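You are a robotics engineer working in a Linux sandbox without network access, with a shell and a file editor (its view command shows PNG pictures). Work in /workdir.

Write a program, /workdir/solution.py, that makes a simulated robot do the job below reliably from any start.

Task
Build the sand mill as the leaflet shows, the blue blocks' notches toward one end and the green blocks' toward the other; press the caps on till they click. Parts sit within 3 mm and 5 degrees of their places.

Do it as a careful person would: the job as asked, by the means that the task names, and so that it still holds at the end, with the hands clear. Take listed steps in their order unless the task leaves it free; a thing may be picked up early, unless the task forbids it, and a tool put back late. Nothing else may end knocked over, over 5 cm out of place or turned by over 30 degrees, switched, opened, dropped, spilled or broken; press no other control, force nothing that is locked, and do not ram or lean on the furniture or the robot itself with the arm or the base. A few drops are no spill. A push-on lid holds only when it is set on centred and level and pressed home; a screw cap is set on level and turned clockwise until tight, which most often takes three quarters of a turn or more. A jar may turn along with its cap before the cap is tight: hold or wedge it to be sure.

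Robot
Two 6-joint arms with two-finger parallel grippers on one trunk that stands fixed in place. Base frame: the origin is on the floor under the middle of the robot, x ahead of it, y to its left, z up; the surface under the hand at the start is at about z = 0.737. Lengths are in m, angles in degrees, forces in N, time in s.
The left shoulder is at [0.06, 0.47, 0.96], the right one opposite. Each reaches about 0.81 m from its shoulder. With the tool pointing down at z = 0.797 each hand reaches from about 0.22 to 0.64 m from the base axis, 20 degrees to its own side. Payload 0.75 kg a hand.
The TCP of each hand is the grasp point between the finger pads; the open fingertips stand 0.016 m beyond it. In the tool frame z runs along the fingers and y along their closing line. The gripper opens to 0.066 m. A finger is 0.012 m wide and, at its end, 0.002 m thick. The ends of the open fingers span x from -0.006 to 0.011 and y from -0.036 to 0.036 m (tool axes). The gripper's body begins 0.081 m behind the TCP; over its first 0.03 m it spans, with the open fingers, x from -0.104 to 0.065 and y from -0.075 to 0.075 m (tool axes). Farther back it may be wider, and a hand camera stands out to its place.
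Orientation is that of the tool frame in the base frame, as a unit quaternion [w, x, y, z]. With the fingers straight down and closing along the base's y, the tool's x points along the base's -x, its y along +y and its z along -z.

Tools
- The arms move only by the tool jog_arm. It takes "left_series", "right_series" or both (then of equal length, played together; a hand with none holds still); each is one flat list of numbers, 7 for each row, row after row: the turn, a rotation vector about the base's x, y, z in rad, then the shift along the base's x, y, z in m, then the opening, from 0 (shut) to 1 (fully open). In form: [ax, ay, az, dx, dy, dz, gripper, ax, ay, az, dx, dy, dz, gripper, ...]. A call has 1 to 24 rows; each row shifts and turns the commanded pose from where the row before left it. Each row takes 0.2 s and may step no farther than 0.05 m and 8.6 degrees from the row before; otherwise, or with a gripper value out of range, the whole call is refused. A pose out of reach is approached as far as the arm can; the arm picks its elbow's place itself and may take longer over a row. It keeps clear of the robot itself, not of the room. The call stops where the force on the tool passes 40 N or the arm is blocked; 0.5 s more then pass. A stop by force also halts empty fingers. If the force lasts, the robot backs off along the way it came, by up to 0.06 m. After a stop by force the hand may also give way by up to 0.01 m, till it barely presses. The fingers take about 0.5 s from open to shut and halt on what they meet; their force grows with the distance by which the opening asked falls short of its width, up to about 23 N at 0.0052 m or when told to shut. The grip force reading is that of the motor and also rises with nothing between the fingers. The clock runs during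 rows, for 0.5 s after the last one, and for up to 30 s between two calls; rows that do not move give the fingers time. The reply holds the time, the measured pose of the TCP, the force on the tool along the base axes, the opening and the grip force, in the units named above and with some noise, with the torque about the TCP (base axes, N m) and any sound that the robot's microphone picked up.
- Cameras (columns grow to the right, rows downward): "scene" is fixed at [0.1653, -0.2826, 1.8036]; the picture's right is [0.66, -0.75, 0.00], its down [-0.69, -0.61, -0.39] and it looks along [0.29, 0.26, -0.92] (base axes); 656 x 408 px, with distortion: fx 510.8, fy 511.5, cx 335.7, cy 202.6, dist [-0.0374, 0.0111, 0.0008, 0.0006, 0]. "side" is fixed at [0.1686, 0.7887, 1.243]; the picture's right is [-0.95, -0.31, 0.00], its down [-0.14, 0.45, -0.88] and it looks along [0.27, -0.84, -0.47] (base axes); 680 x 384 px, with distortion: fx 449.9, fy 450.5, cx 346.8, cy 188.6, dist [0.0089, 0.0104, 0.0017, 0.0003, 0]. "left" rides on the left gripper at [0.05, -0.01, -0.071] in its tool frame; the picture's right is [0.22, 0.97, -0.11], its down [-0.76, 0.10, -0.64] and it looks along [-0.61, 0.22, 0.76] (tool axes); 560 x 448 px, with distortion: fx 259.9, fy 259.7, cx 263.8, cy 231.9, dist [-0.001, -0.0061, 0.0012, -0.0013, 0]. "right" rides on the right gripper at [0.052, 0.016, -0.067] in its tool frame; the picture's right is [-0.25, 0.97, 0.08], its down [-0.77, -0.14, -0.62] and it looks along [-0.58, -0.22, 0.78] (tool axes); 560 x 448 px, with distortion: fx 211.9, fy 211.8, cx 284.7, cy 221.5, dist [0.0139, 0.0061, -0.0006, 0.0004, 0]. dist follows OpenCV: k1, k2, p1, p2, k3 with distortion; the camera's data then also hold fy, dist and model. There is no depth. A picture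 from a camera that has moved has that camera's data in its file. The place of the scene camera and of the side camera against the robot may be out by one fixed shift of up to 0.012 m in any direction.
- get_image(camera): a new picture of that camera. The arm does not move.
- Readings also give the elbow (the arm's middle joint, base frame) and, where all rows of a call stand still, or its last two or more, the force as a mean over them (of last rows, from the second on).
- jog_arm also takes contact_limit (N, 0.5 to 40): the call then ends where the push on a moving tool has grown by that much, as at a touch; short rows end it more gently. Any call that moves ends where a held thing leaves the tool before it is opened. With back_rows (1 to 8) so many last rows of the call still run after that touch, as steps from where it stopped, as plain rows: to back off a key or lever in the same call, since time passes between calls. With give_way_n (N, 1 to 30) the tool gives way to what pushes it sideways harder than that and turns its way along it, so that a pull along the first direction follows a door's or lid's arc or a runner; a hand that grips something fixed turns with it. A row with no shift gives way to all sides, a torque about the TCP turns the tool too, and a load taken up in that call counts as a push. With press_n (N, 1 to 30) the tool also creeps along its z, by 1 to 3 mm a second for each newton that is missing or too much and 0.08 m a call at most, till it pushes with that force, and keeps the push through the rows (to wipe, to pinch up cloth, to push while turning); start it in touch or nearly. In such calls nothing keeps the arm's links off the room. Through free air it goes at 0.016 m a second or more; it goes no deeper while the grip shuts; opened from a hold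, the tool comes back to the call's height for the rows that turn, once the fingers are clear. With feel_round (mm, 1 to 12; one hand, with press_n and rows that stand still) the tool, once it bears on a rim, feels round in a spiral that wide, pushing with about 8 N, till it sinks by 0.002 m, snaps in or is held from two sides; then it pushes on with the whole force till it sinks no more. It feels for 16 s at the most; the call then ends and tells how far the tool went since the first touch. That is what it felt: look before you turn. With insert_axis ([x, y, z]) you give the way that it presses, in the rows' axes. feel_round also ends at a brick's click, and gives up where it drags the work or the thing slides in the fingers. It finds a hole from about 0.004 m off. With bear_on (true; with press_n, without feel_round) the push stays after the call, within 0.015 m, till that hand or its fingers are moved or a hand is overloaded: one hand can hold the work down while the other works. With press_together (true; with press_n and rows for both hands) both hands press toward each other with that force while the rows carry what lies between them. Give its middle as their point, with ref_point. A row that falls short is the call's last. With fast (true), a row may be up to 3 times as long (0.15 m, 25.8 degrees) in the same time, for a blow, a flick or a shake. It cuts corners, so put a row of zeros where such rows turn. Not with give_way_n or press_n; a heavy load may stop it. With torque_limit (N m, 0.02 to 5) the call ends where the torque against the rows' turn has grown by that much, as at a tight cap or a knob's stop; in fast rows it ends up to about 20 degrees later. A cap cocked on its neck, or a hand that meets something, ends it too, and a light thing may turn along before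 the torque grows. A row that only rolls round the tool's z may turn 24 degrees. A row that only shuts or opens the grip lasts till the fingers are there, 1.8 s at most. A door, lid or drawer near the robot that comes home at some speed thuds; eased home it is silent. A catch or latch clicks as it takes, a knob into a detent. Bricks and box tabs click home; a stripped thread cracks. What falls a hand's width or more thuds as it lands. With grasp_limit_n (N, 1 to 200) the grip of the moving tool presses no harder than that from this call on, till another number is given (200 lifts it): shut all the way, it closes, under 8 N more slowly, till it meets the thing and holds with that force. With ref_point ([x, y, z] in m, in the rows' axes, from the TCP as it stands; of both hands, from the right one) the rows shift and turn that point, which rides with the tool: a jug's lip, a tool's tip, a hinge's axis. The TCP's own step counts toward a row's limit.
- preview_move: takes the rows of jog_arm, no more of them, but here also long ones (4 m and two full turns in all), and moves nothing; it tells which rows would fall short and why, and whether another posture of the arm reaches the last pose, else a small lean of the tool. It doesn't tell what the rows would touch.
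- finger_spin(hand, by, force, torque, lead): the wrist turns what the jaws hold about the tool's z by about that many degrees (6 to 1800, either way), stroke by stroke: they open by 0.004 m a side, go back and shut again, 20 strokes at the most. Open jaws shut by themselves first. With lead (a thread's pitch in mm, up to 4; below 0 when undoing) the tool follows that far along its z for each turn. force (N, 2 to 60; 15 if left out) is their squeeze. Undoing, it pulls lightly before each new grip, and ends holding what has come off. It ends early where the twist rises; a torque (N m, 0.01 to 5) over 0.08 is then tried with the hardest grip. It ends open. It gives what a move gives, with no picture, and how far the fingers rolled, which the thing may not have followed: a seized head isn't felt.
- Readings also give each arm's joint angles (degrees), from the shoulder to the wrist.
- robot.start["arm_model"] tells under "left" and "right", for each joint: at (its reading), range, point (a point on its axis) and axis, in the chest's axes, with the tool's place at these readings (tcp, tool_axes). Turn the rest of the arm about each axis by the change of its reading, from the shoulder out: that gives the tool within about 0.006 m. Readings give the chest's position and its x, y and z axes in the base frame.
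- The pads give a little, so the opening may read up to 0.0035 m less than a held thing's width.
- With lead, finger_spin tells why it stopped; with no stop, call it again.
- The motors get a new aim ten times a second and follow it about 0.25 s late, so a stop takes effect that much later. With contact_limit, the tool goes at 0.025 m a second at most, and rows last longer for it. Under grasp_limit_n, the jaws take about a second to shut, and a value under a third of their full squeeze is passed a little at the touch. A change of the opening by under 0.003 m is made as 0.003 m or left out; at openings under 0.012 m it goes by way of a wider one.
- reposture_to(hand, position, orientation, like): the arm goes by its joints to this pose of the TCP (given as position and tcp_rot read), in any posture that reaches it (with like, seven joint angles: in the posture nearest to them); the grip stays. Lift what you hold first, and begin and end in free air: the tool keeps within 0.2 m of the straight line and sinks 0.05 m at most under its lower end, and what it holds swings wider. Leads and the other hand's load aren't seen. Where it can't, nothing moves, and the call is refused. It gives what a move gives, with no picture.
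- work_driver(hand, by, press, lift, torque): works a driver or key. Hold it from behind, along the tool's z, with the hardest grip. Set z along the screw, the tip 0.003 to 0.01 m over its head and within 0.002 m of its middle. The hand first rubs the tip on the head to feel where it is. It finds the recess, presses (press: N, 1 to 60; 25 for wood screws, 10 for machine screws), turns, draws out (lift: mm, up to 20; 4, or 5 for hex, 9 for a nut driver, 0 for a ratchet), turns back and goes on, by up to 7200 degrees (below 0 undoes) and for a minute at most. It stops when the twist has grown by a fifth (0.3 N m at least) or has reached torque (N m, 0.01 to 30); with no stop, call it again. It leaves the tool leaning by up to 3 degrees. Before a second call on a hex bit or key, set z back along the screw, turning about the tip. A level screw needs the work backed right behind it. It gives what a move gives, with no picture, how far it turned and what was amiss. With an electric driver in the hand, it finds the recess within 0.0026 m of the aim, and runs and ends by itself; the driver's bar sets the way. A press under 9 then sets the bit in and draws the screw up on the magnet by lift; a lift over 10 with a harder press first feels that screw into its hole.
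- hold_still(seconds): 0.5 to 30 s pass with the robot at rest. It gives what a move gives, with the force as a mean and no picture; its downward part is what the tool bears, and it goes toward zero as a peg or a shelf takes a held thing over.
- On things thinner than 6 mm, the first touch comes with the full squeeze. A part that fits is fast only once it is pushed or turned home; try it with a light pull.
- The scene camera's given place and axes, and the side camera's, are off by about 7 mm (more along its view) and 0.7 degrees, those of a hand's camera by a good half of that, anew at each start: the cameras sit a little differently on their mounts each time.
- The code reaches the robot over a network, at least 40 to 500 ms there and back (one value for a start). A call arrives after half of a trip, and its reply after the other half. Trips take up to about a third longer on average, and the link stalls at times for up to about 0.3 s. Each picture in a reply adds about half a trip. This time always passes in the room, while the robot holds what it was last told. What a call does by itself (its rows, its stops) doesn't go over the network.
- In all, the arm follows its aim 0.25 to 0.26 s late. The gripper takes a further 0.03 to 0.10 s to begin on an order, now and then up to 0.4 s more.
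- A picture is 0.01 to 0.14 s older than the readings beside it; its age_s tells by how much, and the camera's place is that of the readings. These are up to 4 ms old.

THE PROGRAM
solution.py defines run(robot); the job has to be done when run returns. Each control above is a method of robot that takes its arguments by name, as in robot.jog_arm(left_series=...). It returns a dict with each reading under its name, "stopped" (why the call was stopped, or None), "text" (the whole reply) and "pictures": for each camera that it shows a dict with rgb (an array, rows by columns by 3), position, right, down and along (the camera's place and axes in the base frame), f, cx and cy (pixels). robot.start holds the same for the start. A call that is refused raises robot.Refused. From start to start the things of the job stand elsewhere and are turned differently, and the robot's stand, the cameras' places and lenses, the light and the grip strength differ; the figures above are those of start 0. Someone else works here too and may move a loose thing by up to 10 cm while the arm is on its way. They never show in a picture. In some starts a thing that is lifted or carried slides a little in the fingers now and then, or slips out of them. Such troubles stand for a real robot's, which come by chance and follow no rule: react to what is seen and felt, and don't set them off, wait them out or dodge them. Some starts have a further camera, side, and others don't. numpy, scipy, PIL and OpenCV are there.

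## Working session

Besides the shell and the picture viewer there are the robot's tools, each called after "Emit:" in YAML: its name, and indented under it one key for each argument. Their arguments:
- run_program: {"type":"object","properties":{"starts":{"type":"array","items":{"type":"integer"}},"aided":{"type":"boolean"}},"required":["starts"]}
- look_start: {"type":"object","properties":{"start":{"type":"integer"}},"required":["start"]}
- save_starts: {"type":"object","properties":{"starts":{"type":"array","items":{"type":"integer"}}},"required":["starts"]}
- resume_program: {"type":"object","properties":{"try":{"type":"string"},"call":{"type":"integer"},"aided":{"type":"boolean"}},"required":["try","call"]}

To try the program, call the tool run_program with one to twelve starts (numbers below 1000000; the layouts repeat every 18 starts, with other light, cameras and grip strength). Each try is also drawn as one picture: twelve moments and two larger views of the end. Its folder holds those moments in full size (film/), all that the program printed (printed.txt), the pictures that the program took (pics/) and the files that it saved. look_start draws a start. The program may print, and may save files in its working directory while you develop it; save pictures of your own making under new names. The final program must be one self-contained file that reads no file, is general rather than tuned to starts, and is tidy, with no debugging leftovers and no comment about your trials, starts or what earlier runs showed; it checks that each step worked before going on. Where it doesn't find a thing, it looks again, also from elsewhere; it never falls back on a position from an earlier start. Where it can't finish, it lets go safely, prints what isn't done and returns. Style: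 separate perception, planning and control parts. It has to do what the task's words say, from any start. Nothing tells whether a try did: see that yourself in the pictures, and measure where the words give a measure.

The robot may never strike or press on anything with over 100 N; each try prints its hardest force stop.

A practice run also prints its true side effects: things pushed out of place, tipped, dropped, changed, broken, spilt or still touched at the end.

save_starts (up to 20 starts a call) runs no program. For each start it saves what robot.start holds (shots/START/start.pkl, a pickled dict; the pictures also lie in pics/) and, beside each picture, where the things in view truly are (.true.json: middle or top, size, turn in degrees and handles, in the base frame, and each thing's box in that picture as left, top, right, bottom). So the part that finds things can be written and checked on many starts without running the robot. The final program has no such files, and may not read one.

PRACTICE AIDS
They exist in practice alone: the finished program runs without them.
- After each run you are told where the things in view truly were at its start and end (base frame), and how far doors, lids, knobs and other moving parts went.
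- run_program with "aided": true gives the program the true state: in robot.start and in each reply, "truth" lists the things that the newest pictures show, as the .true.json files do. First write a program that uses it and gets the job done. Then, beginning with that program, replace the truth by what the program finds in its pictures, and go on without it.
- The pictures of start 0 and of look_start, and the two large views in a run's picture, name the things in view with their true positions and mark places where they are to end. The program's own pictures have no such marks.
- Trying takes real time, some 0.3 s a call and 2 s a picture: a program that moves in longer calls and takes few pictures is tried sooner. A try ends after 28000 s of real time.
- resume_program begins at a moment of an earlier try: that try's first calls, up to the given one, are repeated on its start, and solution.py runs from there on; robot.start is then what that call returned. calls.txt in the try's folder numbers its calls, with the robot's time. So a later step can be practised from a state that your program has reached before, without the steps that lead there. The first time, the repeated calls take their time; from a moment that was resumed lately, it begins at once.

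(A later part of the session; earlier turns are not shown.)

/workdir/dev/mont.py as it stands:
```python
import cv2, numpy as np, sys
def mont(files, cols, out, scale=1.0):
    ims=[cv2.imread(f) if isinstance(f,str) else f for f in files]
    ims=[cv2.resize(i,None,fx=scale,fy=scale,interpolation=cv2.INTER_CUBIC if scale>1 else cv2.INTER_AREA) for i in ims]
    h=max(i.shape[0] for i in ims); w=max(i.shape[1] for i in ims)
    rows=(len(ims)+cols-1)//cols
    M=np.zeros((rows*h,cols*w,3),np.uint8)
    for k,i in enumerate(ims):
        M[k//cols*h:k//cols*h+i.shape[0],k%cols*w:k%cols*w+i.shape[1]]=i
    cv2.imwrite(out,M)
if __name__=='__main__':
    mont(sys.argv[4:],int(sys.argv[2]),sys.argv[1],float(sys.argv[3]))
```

View /workdir/out/a.png

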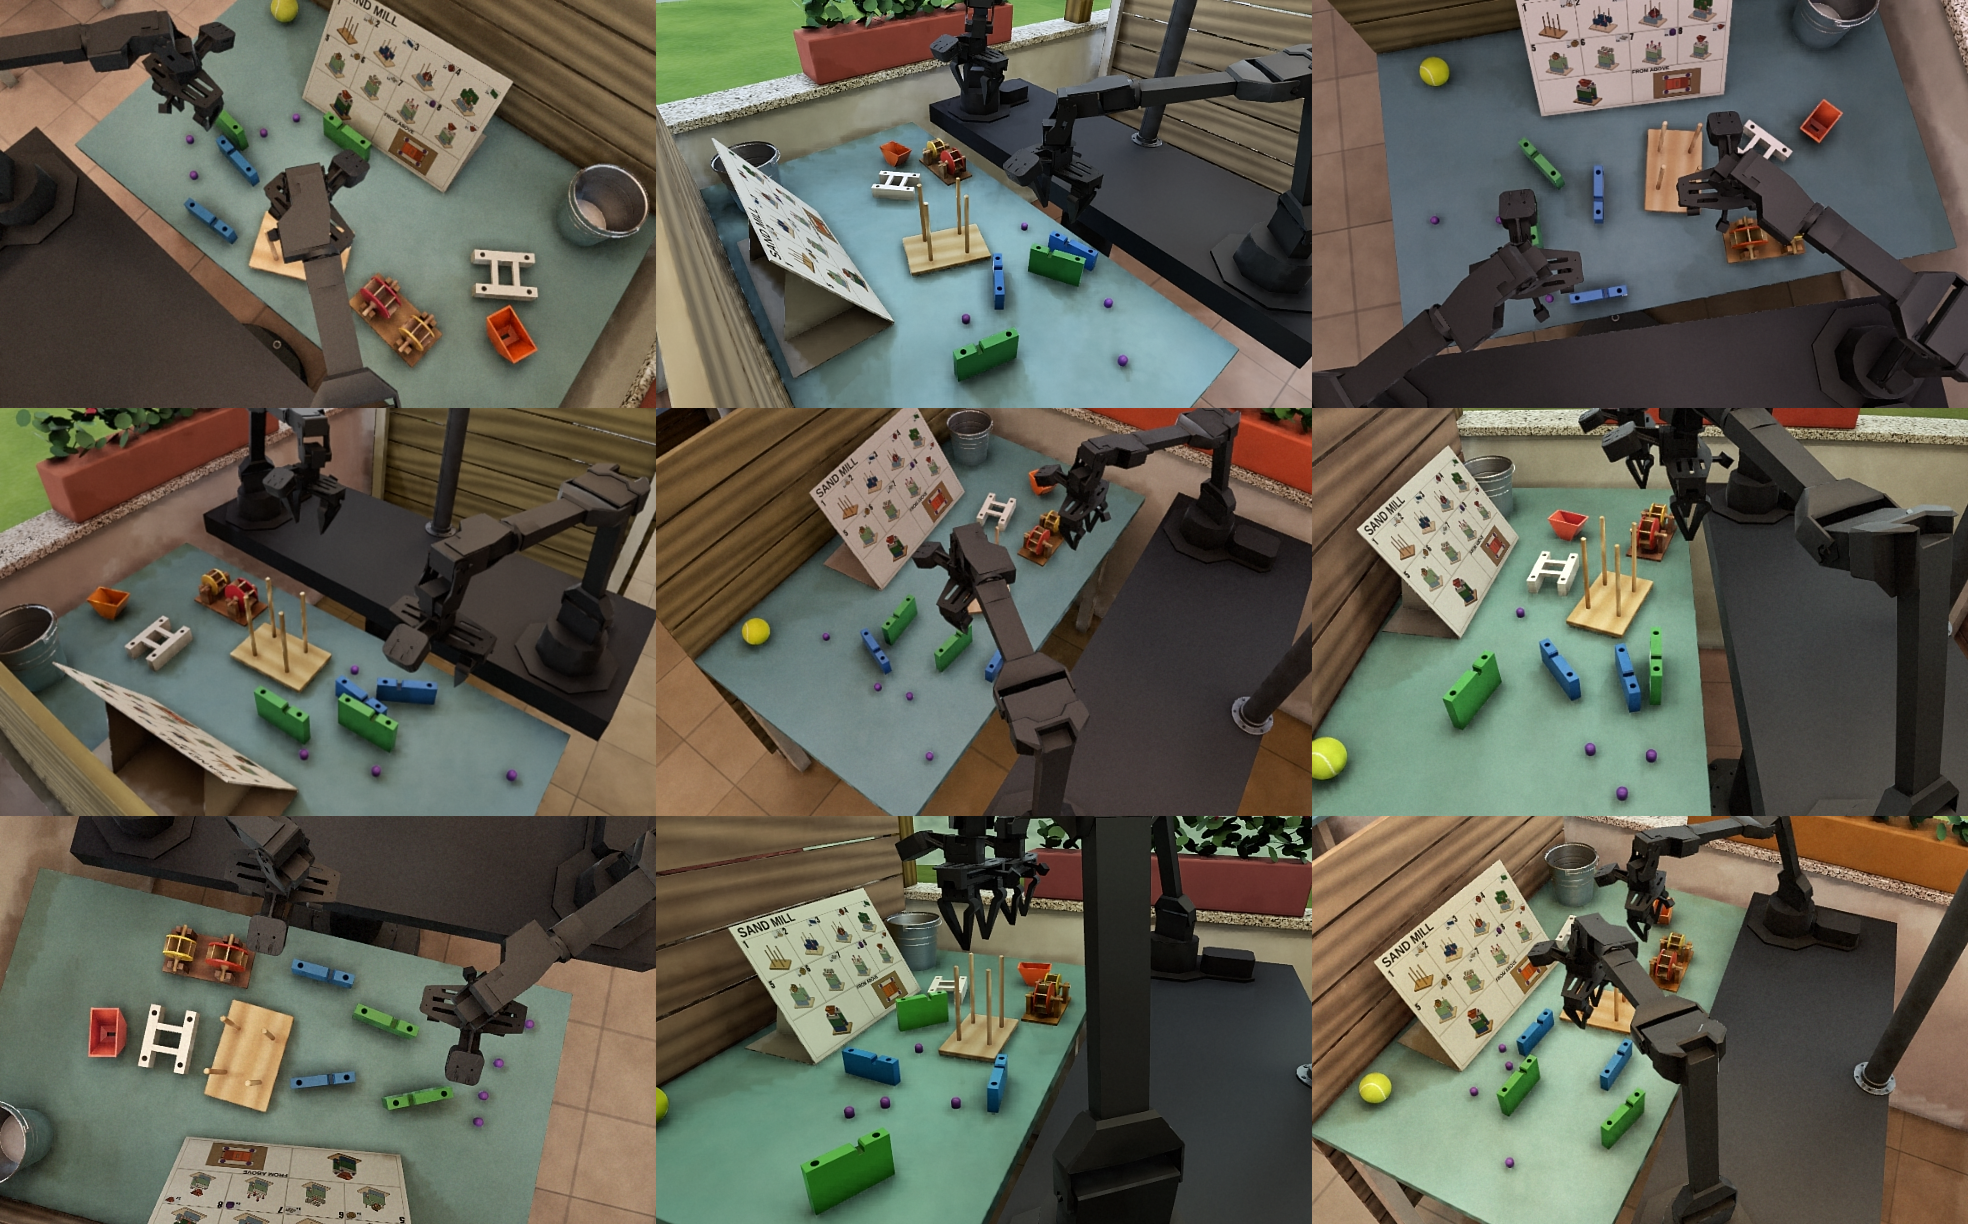

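View /workdir/out/b.png

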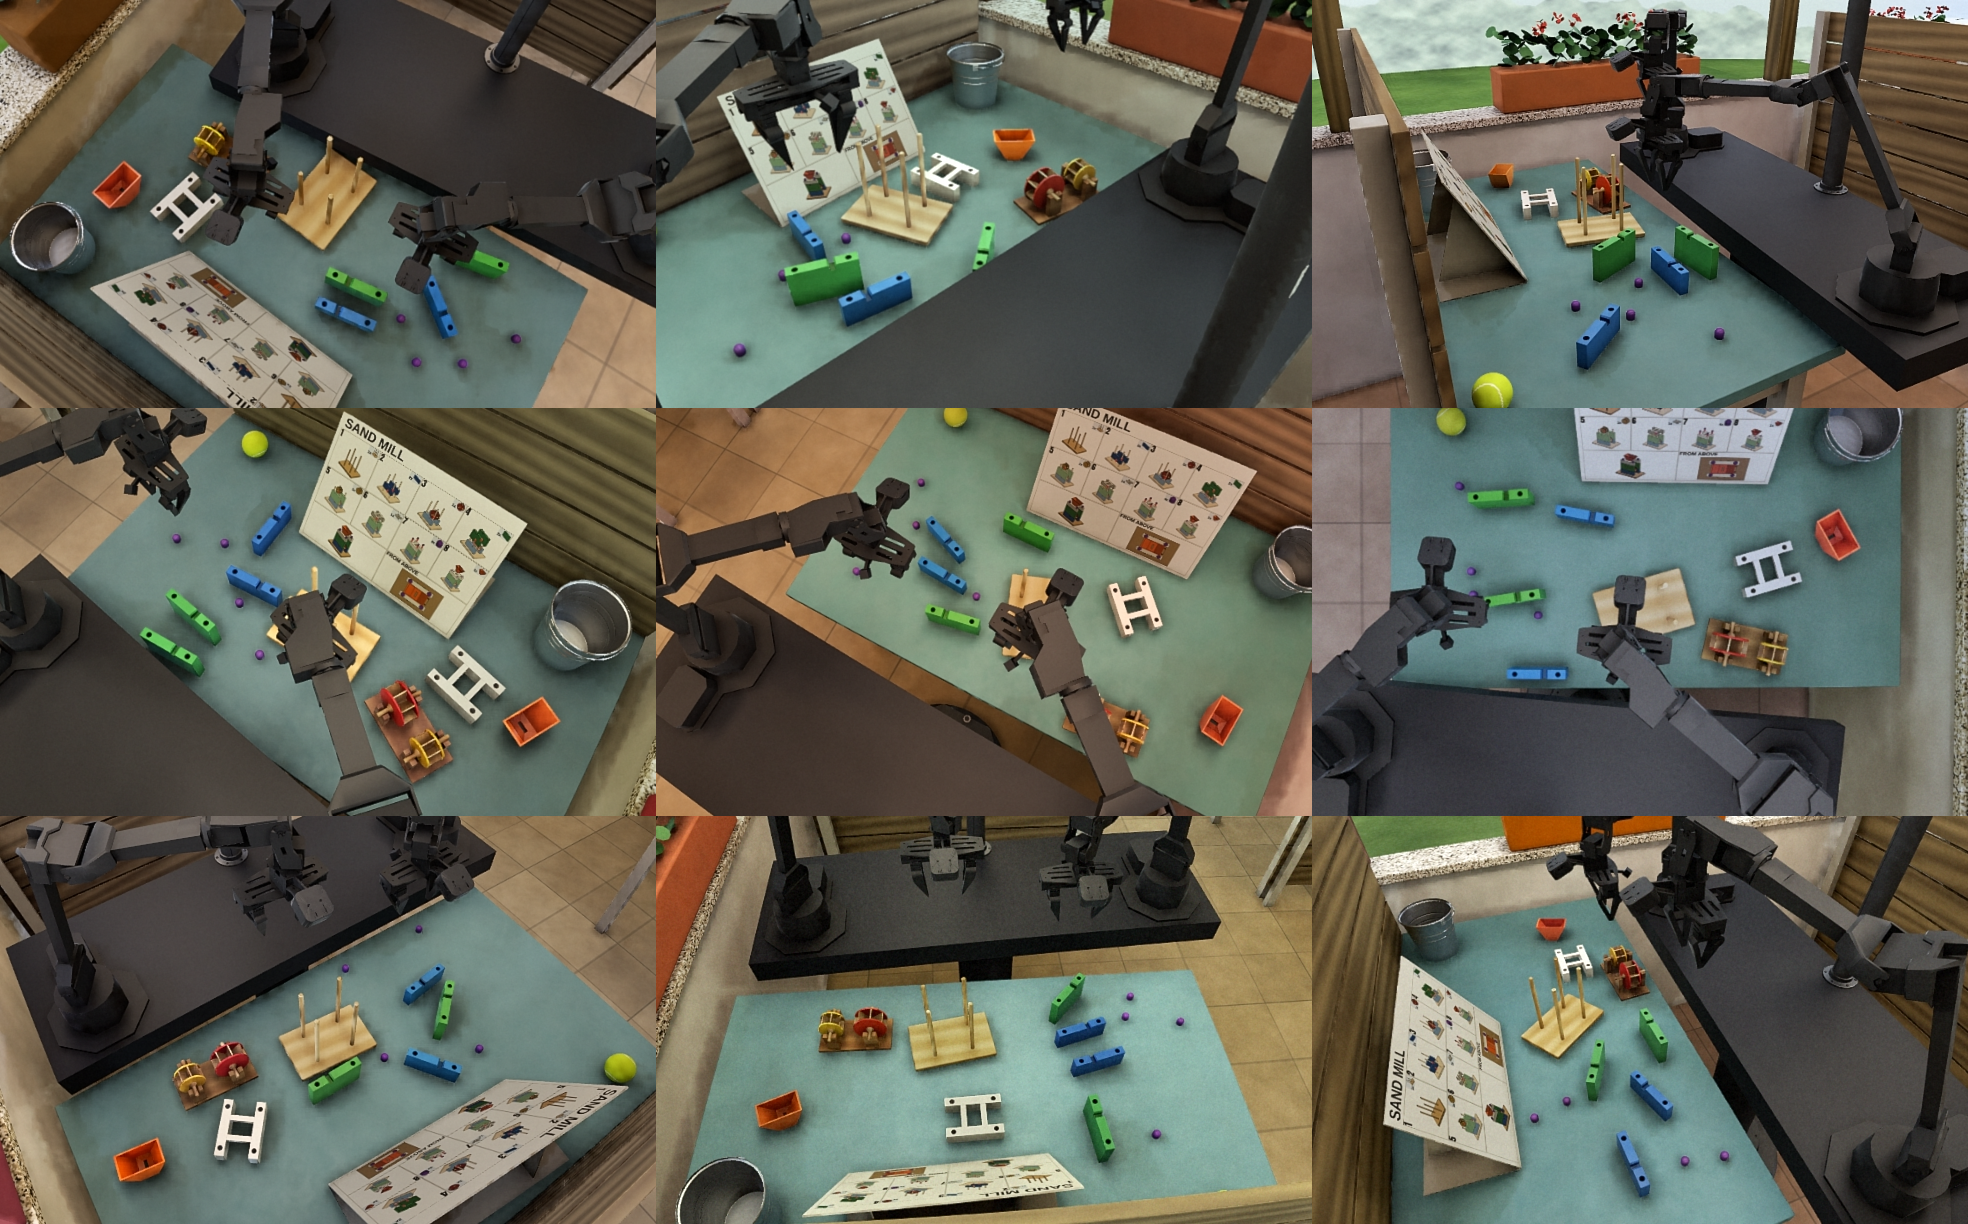

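View /workdir/out/c.png

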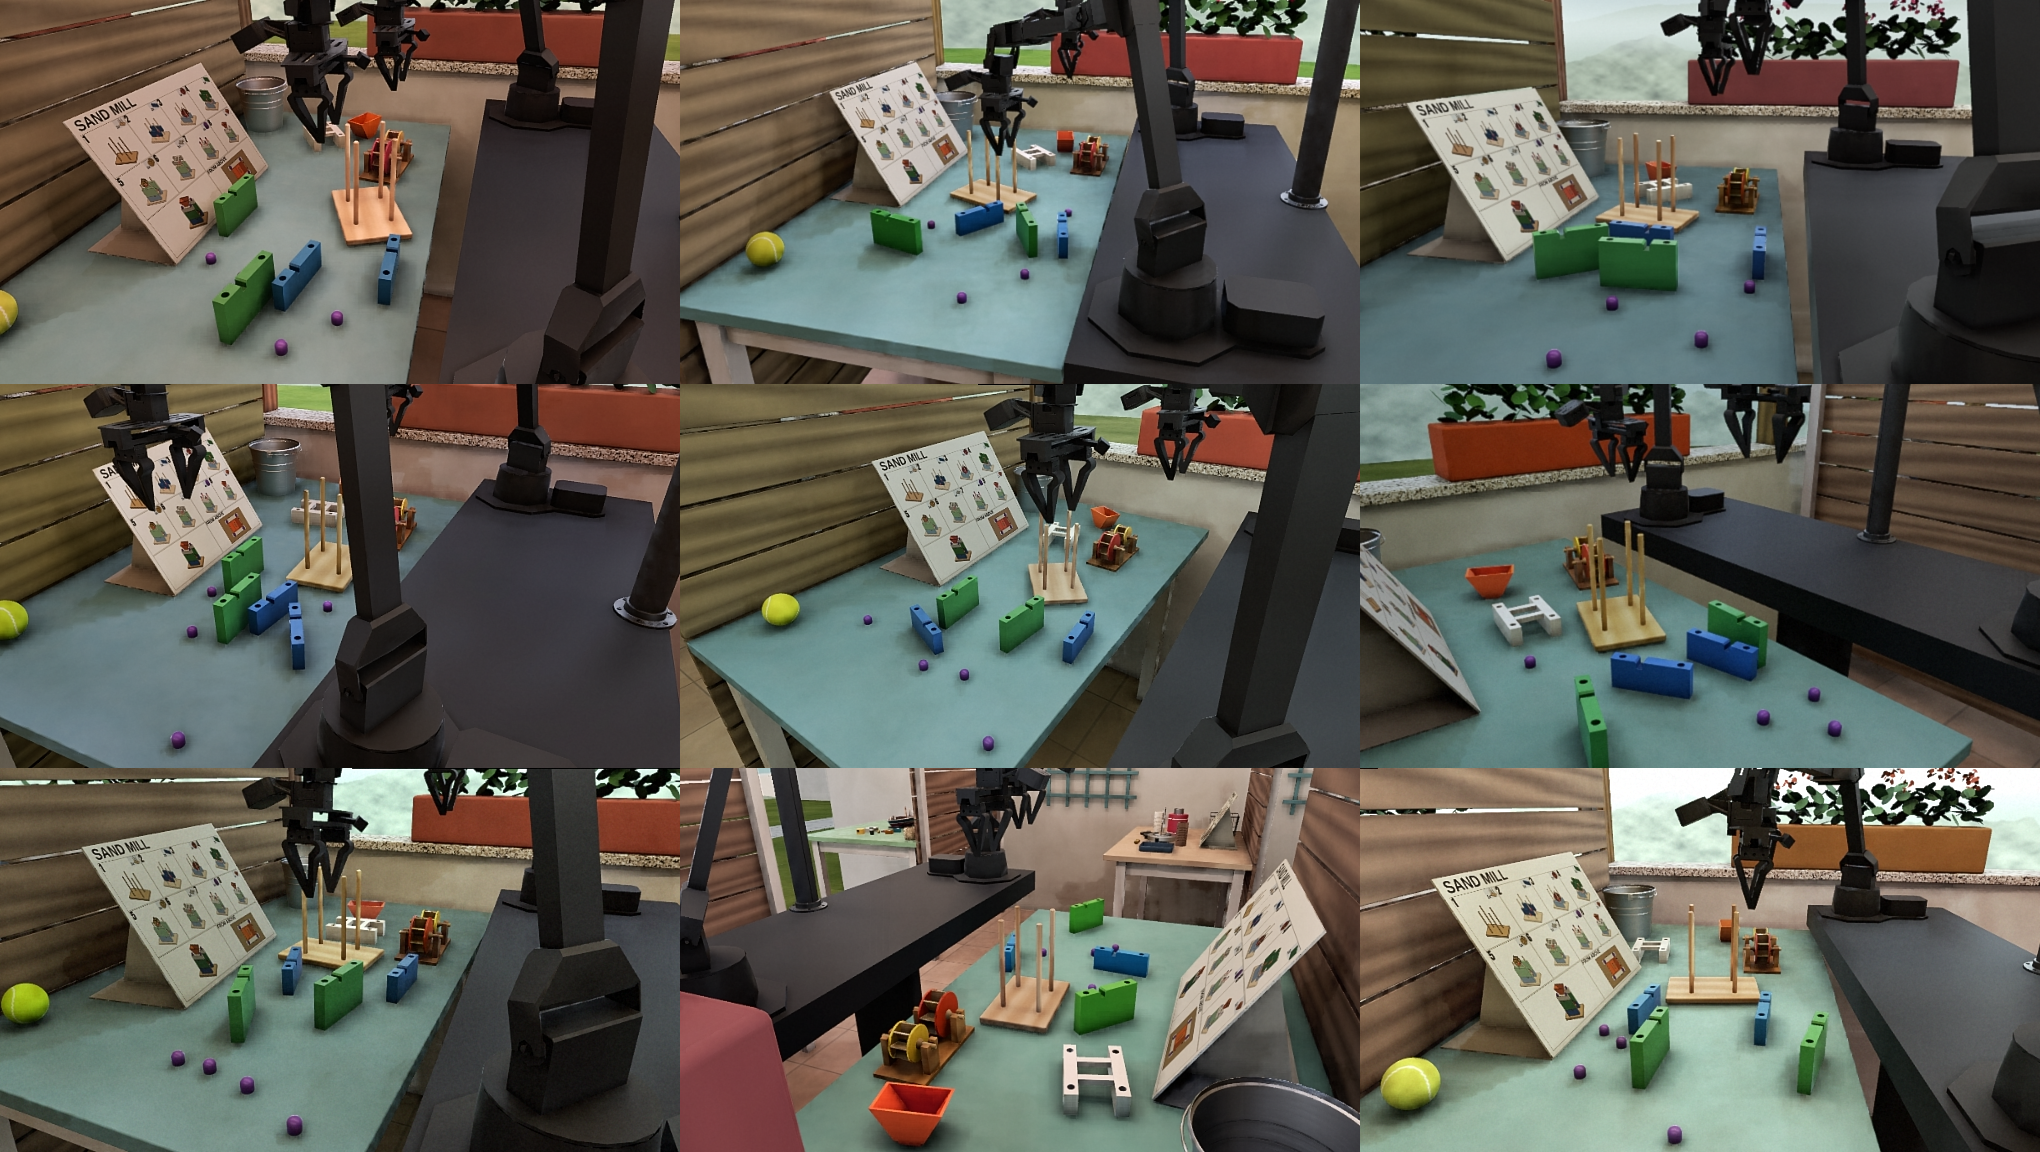

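```bash
cd /workdir; cat > dev/cam.py <<'E'
import numpy as np, cv2, json, pickle
def ray(p,u,v):
    K=np.array([[p['f'],0,p['cx']],[0,p['fy'],p['cy']],[0,0,1]])
    n=cv2.undistortPoints(np.array([[[u,v]]],float),K,np.array(p['dist'],float))[0,0]
    return np.array(p['along'])+n[0]*np.array(p['right'])+n[1]*np.array(p['down'])
def onz(p,u,v,z):
    r=ray(p,u,v); o=np.array(p['position']); return o+r*(z-o[2])/r[2]
def tri(obs):
    A=np.zeros((3,3));b=np.zeros(3)
    for p,u,v in obs:
        r=ray(p,u,v); r/=np.linalg.norm(r); M=np.eye(3)-np.outer(r,r); A+=M; b+=M@np.array(p['position'])
    return np.linalg.solve(A,b)
E
python3 - <<'E'
import sys; sys.path.insert(0,'dev')
from cam import *
d=pickle.load(open('shots/0/start.pkl','rb'))
s=d['pictures']['scene']; e=d['pictures']['side']
print(onz(s,305,95,.737),onz(s,444,192,.737),tri([(s,512,80),(e,201,64)]))
from scipy.spatial.transform import Rotation as R
for k in range(18):
    d=pickle.load(open(f'shots/{k}/start.pkl','rb'))
    for h in ['left','right']:
        p=d['pictures'][h]; q=d[h+'_tcp_rot']; Rm=R.from_quat(q[1:]+q[:1]).as_matrix()
        print(k,h,np.round(Rm.T@(p['position']-d[h+'_position']),4),np.round(Rm.T@p['along'],2),np.round(Rm.T@p['right'],2),p['f'],p['cx'],p['cy'],p['rgb'].shape,p['dist'][:2])
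E
python3 dev/mont.py out/a.png 4 0.9 shots/{1,2,3,4,5,6}/pics/000_{left,right}.png
```

```text
[0.6726833  0.26714867 0.737     ] [ 0.68878105 -0.15183952  0.737     ] [ 0.83604443 -0.14188976  0.99669508]
0 left [ 0.0492 -0.0106 -0.0722] [-0.61  0.22  0.76] [ 0.22  0.97 -0.11] 259.9 263.8 231.9 (448, 560, 3) [-0.001  -0.0061]
0 right [ 0.0516  0.0151 -0.0673] [-0.58 -0.22  0.78] [-0.25  0.97  0.08] 211.9 284.7 221.5 (448, 560, 3) [0.0139 0.0061]
1 left [ 0.0493 -0.0184 -0.0689] [-0.62  0.23  0.75] [ 0.34  0.94 -0.01] 214.8 277.5 226.3 (448, 560, 3) [-0.0203  0.0134]
1 right [ 0.0494  0.01   -0.0707] [-0.55 -0.18  0.81] [-0.25  0.97  0.04] 205.3 283.7 220.3 (448, 560, 3) [0.0035 0.026 ]
2 left [ 0.0555 -0.012  -0.0712] [-0.64  0.14  0.76] [ 0.18  0.98 -0.04] 215.8 279.4 226.5 (448, 560, 3) [-0.0241  0.0167]
2 right [ 0.0475  0.0171 -0.0705] [-0.54 -0.19  0.82] [-0.27  0.96  0.04] 279.0 296.8 224.9 (448, 560, 3) [-0.0173 -0.0172]
3 left [ 0.0488 -0.02   -0.0712] [-0.62  0.2   0.76] [ 0.26  0.96 -0.04] 228.3 294.1 227.7 (448, 560, 3) [ 0.0098 -0.0102]
3 right [ 0.0521  0.0086 -0.0712] [-0.55 -0.07  0.83] [-0.23  0.97 -0.06] 238.9 277.0 220.8 (448, 560, 3) [-0.0195  0.0119]
4 left [ 0.0531 -0.016  -0.0701] [-0.51  0.14  0.85] [0.33 0.94 0.05] 210.9 281.8 224.0 (448, 560, 3) [ 0.0341 -0.0158]
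4 right [ 0.0459  0.0158 -0.071 ] [-0.56 -0.15  0.81] [-0.25  0.97  0.  ] 195.0 290.3 221.0 (448, 560, 3) [0.0019 0.0131]
5 left [ 0.0491 -0.0087 -0.0716] [-0.6   0.12  0.79] [0.3  0.95 0.09] 251.6 263.2 237.2 (448, 560, 3) [-0.026   0.0138]
5 right [ 0.0507  0.0168 -0.0721] [-0.63 -0.12  0.77] [-0.27  0.96 -0.08] 200.4 296.8 228.3 (448, 560, 3) [-0.024   0.0172]
6 left [ 0.0517 -0.0149 -0.069 ] [-0.55  0.12  0.82] [0.22 0.97 0.01] 256.8 274.4 210.6 (448, 560, 3) [ 0.031 -0.016]
6 right [ 0.0497  0.0172 -0.0729] [-0.63 -0.14  0.77] [-0.28  0.96 -0.05] 213.0 283.6 226.6 (448, 560, 3) [-0.0318  0.0087]
7 left [ 0.0522 -0.0091 -0.0709] [-0.54  0.18  0.83] [ 0.27  0.96 -0.03] 238.7 288.5 229.5 (448, 560, 3) [-0.0254  0.0096]
7 right [ 0.0486  0.0164 -0.0697] [-0.6  -0.2   0.77] [-0.35  0.94 -0.03] 220.0 267.2 224.8 (448, 560, 3) [ 0.0265 -0.0004]
8 left [ 0.0497 -0.0179 -0.071 ] [-0.62  0.22  0.76] [ 0.32  0.95 -0.02] 215.3 292.3 219.5 (448, 560, 3) [ 0.0013 -0.004 ]
8 right [ 0.0448  0.0136 -0.0687] [-0.55 -0.2   0.81] [-0.33  0.94  0.01] 220.3 290.8 213.3 (448, 560, 3) [ 0.0084 -0.0072]
9 left [ 0.0501 -0.0152 -0.0689] [-0.55  0.2   0.81] [ 0.27  0.96 -0.05] 237.8 269.7 227.9 (448, 560, 3) [-0.0105  0.0184]
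9 right [ 0.0527  0.0164 -0.0718] [-0.63 -0.15  0.76] [-0.32  0.94 -0.08] 235.0 296.8 220.8 (448, 560, 3) [0.0309 0.0057]
10 left [ 0.0484 -0.0135 -0.0723] [-0.56  0.14  0.81] [0.3  0.95 0.04] 240.9 287.0 228.0 (448, 560, 3) [-0.0145 -0.0092]
10 right [ 0.0491  0.0061 -0.0671] [-0.62 -0.21  0.76] [-0.29  0.96  0.02] 269.6 280.4 220.5 (448, 560, 3) [-0.0189 -0.0175]
11 left [ 0.0523 -0.0105 -0.0701] [-0.59  0.19  0.79] [ 0.28  0.96 -0.02] 260.1 273.2 220.6 (448, 560, 3) [-0.0125 -0.0063]
11 right [ 0.0497  0.0092 -0.0725] [-0.56 -0.16  0.81] [-0.32  0.95 -0.03] 235.6 289.0 225.6 (448, 560, 3) [-0.0046  0.0107]
12 left [ 0.0536 -0.0105 -0.0681] [-0.57  0.12  0.81] [0.31 0.95 0.09] 264.7 273.7 212.9 (448, 560, 3) [-0.0158  0.0004]
12 right [ 0.0519  0.0071 -0.0715] [-0.51 -0.19  0.84] [-0.31  0.95  0.02] 226.9 267.9 225.6 (448, 560, 3) [-0.0098  0.0014]
13 left [ 0.0438 -0.0143 -0.0671] [-0.56  0.17  0.81] [ 0.21  0.98 -0.05] 220.5 292.4 229.2 (448, 560, 3) [-0.0408  0.0189]
13 right [ 0.0502  0.0171 -0.0721] [-0.6  -0.17  0.78] [-0.3   0.95 -0.02] 225.9 272.2 226.8 (448, 560, 3) [-0.0148  0.0136]
14 left [ 0.0526 -0.0193 -0.072 ] [-0.53  0.11  0.84] [0.24 0.97 0.02] 236.2 282.7 232.2 (448, 560, 3) [ 0.0321 -0.0074]
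14 right [ 0.0551  0.0098 -0.0686] [-0.56 -0.11  0.82] [-0.26  0.97 -0.04] 269.4 266.9 221.4 (448, 560, 3) [ 0.0237 -0.0252]
15 left [ 0.0556 -0.0154 -0.0713] [-0.64  0.17  0.75] [ 0.19  0.98 -0.06] 239.2 270.3 228.0 (448, 560, 3) [ 0.0005 -0.0035]
15 right [ 0.0571  0.0141 -0.0728] [-0.57 -0.2   0.79] [-0.24  0.97  0.07] 234.9 268.9 232.1 (448, 560, 3) [ 0.0311 -0.0037]
16 left [ 0.051  -0.0194 -0.0702] [-0.58  0.19  0.79] [0.33 0.94 0.01] 233.0 288.5 216.8 (448, 560, 3) [0.0079 0.0035]
16 right [ 0.0458  0.014  -0.0696] [-0.54 -0.14  0.83] [-0.24  0.97  0.  ] 247.1 277.1 226.3 (448, 560, 3) [0.0069 0.0031]
17 left [ 0.0515 -0.0155 -0.0692] [-0.59  0.1   0.8 ] [ 0.15  0.99 -0.01] 228.8 278.5 213.7 (448, 560, 3) [-0.0114 -0.002 ]
17 right [ 0.0469  0.0114 -0.0704] [-0.55 -0.15  0.82] [-0.33  0.94 -0.05] 226.5 289.1 220.2 (448, 560, 3) [-0.0393  0.0092]
```

View /workdir/out/a.png

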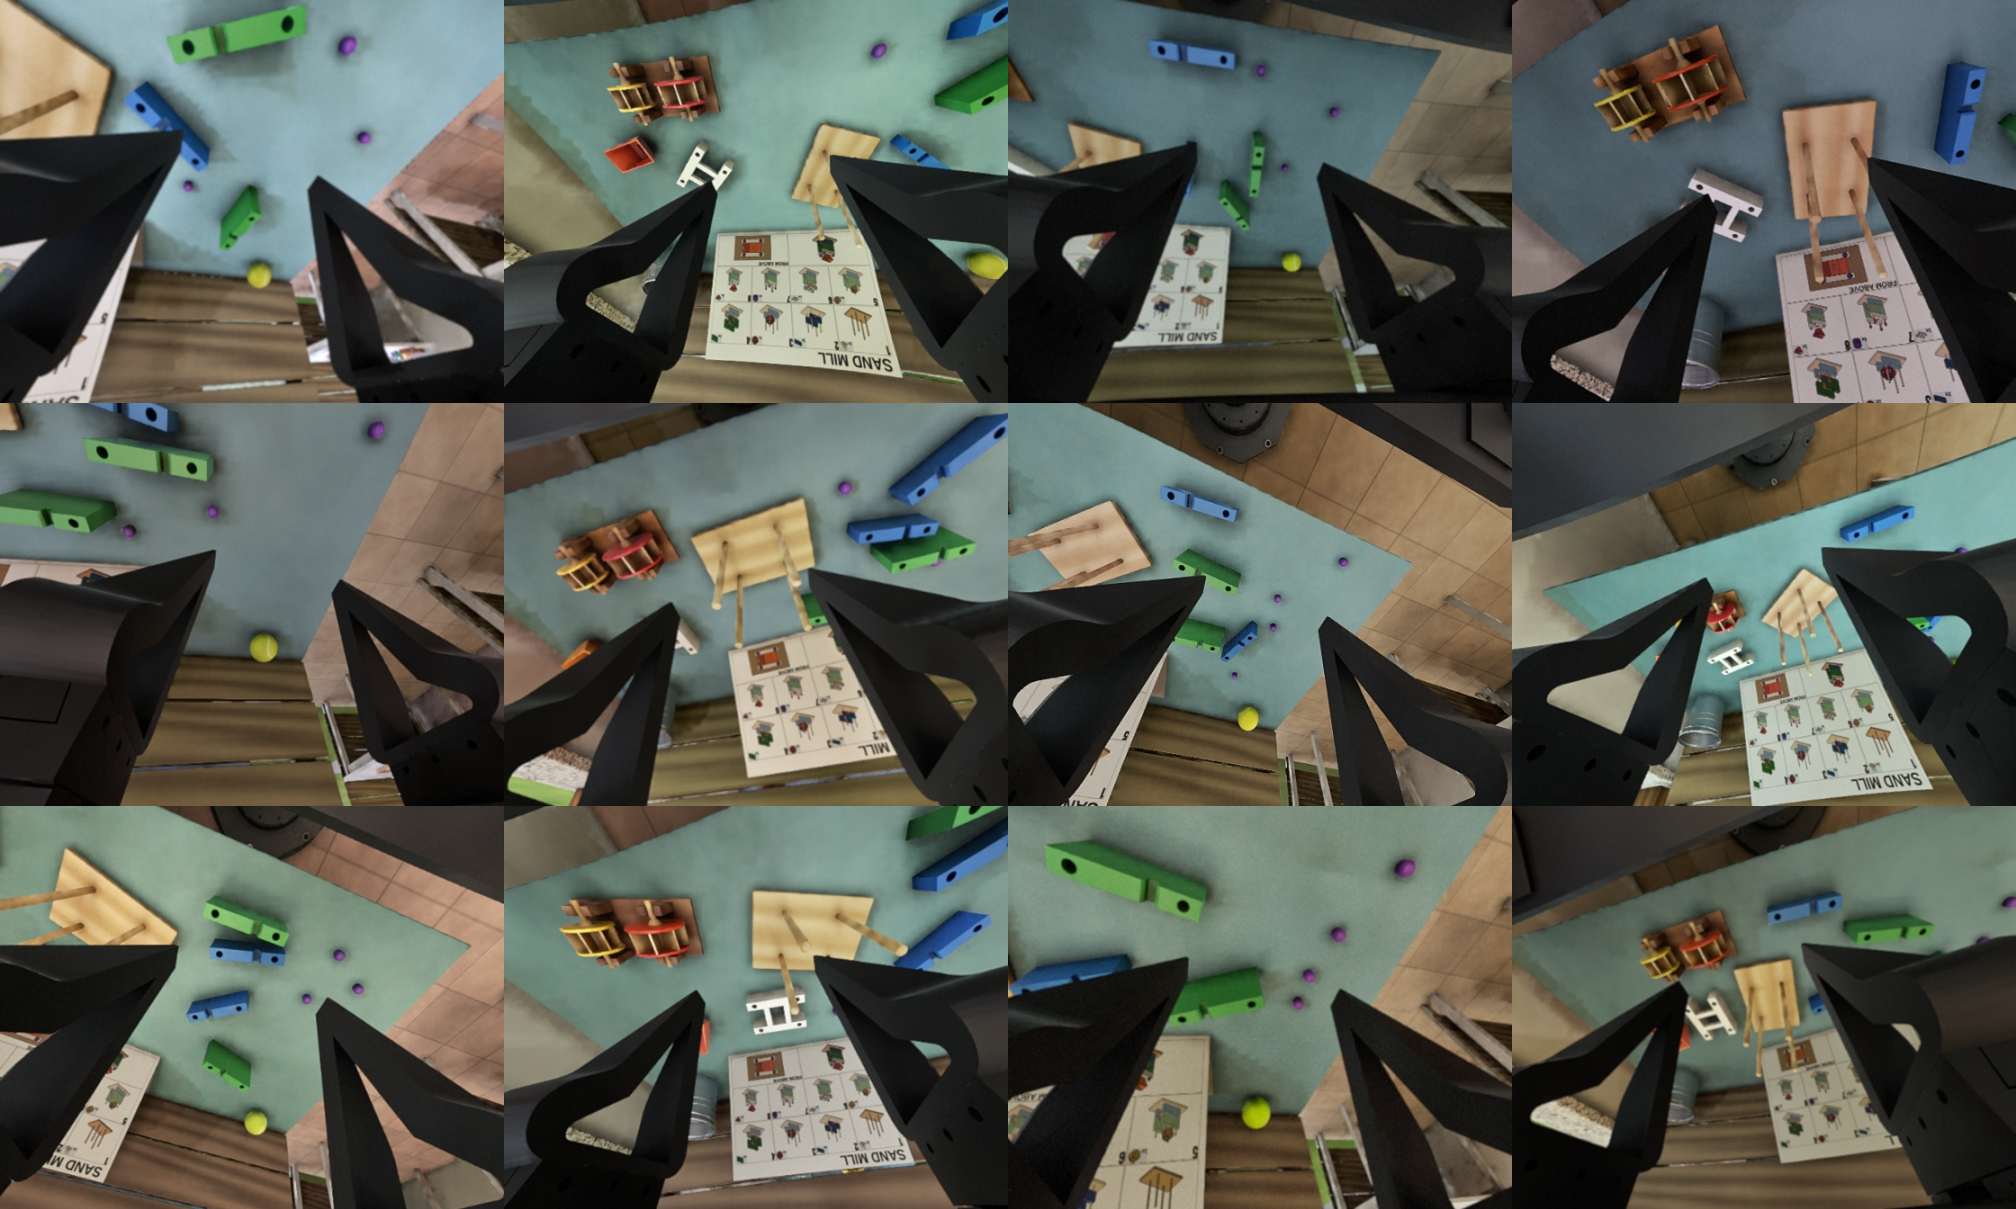

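```bash
cd /workdir; cat > dev/lib0.py <<'E'
import numpy as np, pickle
from scipy.spatial.transform import Rotation as Rot
DOWN=np.array([[-1.,0,0],[0,1,0],[0,0,-1]])
def rz(d): return Rot.from_euler('z',d,degrees=True).as_matrix()
def ry(d): return Rot.from_euler('y',d,degrees=True).as_matrix()
def rx(d): return Rot.from_euler('x',d,degrees=True).as_matrix()
def qm(q): return Rot.from_quat([q[1],q[2],q[3],q[0]]).as_matrix()
class Arm:
    def __init__(s,robot,h):
        s.r=robot; s.h=h; s.last=robot.start
        s.p=np.array(robot.start[h+'_position']); s.R=qm(robot.start[h+'_tcp_rot']); s.g=1.0
    def go(s,p=None,R=None,g=None,step=0.03,still=0,verbose=True,**kw):
        p=s.p if p is None else np.array(p,float); R=s.R if R is None else R
        if g is not None: s.g=g
        rv=Rot.from_matrix(R@s.R.T).as_rotvec(); d=p-s.p
        n=max(1,int(np.ceil(max(np.linalg.norm(d)/step,np.degrees(np.linalg.norm(rv))/8))))
        rows=[list(rv/n)+list(d/n)+[s.g]]*n+[[0]*6+[s.g]]*still
        for i in range(0,len(rows),24):
            o=s.r.jog_arm(**{s.h+'_series':[float(x) for r in rows[i:i+24] for x in r]},**kw)
        s.p=p; s.R=R; s.last=o
        if verbose: print(s.h,'t',o['clock'],'cmd',np.round(p,4),'err mm',np.round((np.array(o[s.h+'_position'])-p)*1000,1),'rot',np.round(Rot.from_matrix(qm(o[s.h+'_tcp_rot'])@R.T).as_rotvec(degrees=True),1),'F',o[s.h+'_force'],'w',o[s.h+'_grip_width'],o['stopped'],o[s.h+'_joint angles'])
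        return o
E
cat dev/lib0.py > solution.py; cat >> solution.py <<'E'
def run(robot):
    L=Arm(robot,'left'); R=Arm(robot,'right')
    print([x for x in dir(robot)])
    o=R.go([0.33,-0.33,1.05],DOWN)
    print(o['text']); print({k:v for k,v in o.items() if k not in('pictures','text')}, list(o['pictures']))
    for z in (1.05,0.96):
      for y in (0.2,0.1,0.0,-0.08):
        L.go([0.70-(1.05-z)*0.55,y,z],rz(-12)@ry(-35)@DOWN)
        o=robot.get_image(camera='left')
    print(o['text']); print({k:v for k,v in o.items() if k not in('pictures','text')})
    for i in range(3): L.go()
    L.go([0.45,0.2,1.0],DOWN)
    for i in range(3): L.go()
    for i in range(10): L.go(L.p+[0.001,0,0])
    for i in range(10): L.go(L.p-[0.001,0,0])
    for i in range(10): L.go(L.p+[0,0,0.001])
    for i in range(10): L.go(L.p-[0,0,0.001])
    print(robot.preview_move(left_series=[0,0,0,0.1,-0.5,0,1]))
E
```

```text
(no output)
```

Emit:
run_program:
  starts: [0]
  aided: true

```text
start 0: the program ran to its end; ended at 60 s after 65 calls; force stops 0; side effects: none; picture: runs/002_start0/film.png
truly, at the start (base frame, m): mill base middle [0.377, -0.01, 0.833], turned -62.0 degrees; blue side block middle [0.289, 0.177, 0.763], turned -85.0 degrees; blue side block middle [0.431, 0.239, 0.763], turned 83.0 degrees; green side block middle [0.478, 0.324, 0.776], turned -95.0 degrees; green side block middle [0.634, 0.086, 0.776], turned -90.0 degrees; red paddle wheel middle [0.397, -0.208, 0.789], turned 86.0 degrees; yellow paddle wheel middle [0.39, -0.305, 0.789], turned 86.0 degrees; mill bridge middle [0.613, -0.37, 0.755], turned -53.0 degrees; sand hopper middle [0.511, -0.446, 0.765], turned 68.0 degrees; post cap middle [0.529, 0.256, 0.746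], turned 139.0 degrees; post cap middle [0.4, 0.375, 0.746], turned -60.0 degrees; post cap middle [0.612, 0.226, 0.746], turned 66.0 degrees; post cap middle [0.343, 0.298, 0.746], turned -147.0 degrees; wheel rest middle [0.394, -0.253, 0.766], turned -94.0 degrees
truly, at the end (base frame, m): mill base middle [0.377, -0.01, 0.833], turned -62.0 degrees; blue side block middle [0.289, 0.177, 0.763], turned -85.0 degrees; blue side block middle [0.431, 0.239, 0.763], turned 83.0 degrees; green side block middle [0.478, 0.324, 0.776], turned -95.0 degrees; green side block middle [0.634, 0.086, 0.776], turned -90.0 degrees; red paddle wheel middle [0.397, -0.208, 0.789], turned 86.0 degrees; yellow paddle wheel middle [0.39, -0.305, 0.789], turned 86.0 degrees; mill bridge middle [0.613, -0.37, 0.755], turned -53.0 degrees; sand hopper middle [0.511, -0.446, 0.765], turned 68.0 degrees; post cap middle [0.529, 0.256, 0.746], turned 139.0 degrees; post cap middle [0.4, 0.375, 0.746], turned -60.0 degrees; post cap middle [0.612, 0.226, 0.746], turned 66.0 degrees; post cap middle [0.343, 0.298, 0.746], turned -147.0 degrees; wheel rest middle [0.394, -0.253, 0.766], turned -94.0 degrees
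r mm [-62.8 276.1  -3.1] rot [0.  6.7 2.1] F [5.5, -1.1, 1.4] w 0.0659 None [-1.1, -0.4, 0.0, 103.0, 0.0, 84.1, 1.0]
{'stopped': None, 'text': 'left hand would fall short: row 1 (row 1: the arm is stretched; short by 0.132 m and 0.0 degrees; no clear posture reaches the last pose from here)', 'left hand would fall short': 'row 1 (row 1: the arm is stretched; short by 0.132 m and 0.0 degrees; no clear posture reaches the last pose from here)', 'truth': [{'name': 'mill base', 'centre': [0.377, -0.01, 0.833], 'size': [0.202, 0.132, 0.194], 'yaw': -62.0, 'tilt': 0, 'foot_top_z': [0.737, 0.93]}, {'name': 'blue side block', 'centre': [0.289, 0.177, 0.763], 'size': [0.127, 0.02, 0.053], 'yaw': -85.0, 'tilt': 0, 'foot_top_z': [0.737, 0.789]}, {'name': 'blue side block', 'centre': [0.431, 0.239, 0.763], 'size': [0.127, 0.02, 0.053], 'yaw': 83.0, 'tilt': 0, 'foot_top_z': [0.737, 0.789]}, {'name': 'green side block', 'centre': [0.478, 0.324, 0.776], 'size': [0.127, 0.02, 0.079], 'yaw': -95.0, 'tilt': 0, 'foot_top_z': [0.737, 0.816]}, {'name': 'green side block', 'centre': [0.634, 0.086, 0.776], 'size': [0.127, 0.02, 0.079], 'yaw': -90.0, 'tilt': 0, 'foot_top_z': [0.737, 0.816]}, {'name': 'red paddle wheel', 'centre': [0.397, -0.208, 0.789], 'size': [0.081, 0.097, 0.081], 'yaw': 86.0, 'tilt': 11, 'foot_top_z': [0.741, 0.837]}, {'name': 'yellow paddle wheel', 'centre': [0.39, -0.305, 0.789], 'size': [0.061, 0.097, 0.061], 'yaw': 86.0, 'tilt': 11, 'foot_top_z': [0.753, 0.825]}, {'name': 'mill bridge', 'centre': [0.613, -0.37, 0.755], 'size': [0.127, 0.093, 0.036], 'yaw': -53.0, 'tilt': 0, 'foot_top_z': [0.737, 0.773]}, {'name': 'sand hopper', 'centre': [0.511, -0.446, 0.765], 'size': [0.097, 0.056, 0.057], 'yaw': 68.0, 'tilt': 0, 'foot_top_z': [0.737, 0.793]}, {'name': 'post cap', 'centre':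 [0.529, 0.256, 0.746], 'size': [0.018, 0.018, 0.019], 'yaw': 139.0, 'tilt': 0, 'foot_top_z': [0.737, 0.755]}, {'name': 'post cap', 'centre': [0.4, 0.375, 0.746], 'size': [0.018, 0.018, 0.019], 'yaw': -60.0, 'tilt': 0, 'foot_top_z': [0.737, 0.755]}, {'name': 'post cap', 'centre': [0.612, 0.226, 0.746], 'size': [0.018, 0.018, 0.019], 'yaw': 66.0, 'tilt': 0, 'foot_top_z': [0.737, 0.755]}, {'name': 'post cap', 'centre': [0.343, 0.298, 0.746], 'size': [0.018, 0.018, 0.019], 'yaw': -147.0, 'tilt': 0, 'foot_top_z': [0.737, 0.755]}, {'name': 'wheel rest', 'centre': [0.394, -0.253, 0.766], 'size': [0.182, 0.093, 0.059], 'yaw': -94.0, 'tilt': 0, 'foot_top_z': [0.737, 0.795]}], 'pictures': {}}
```

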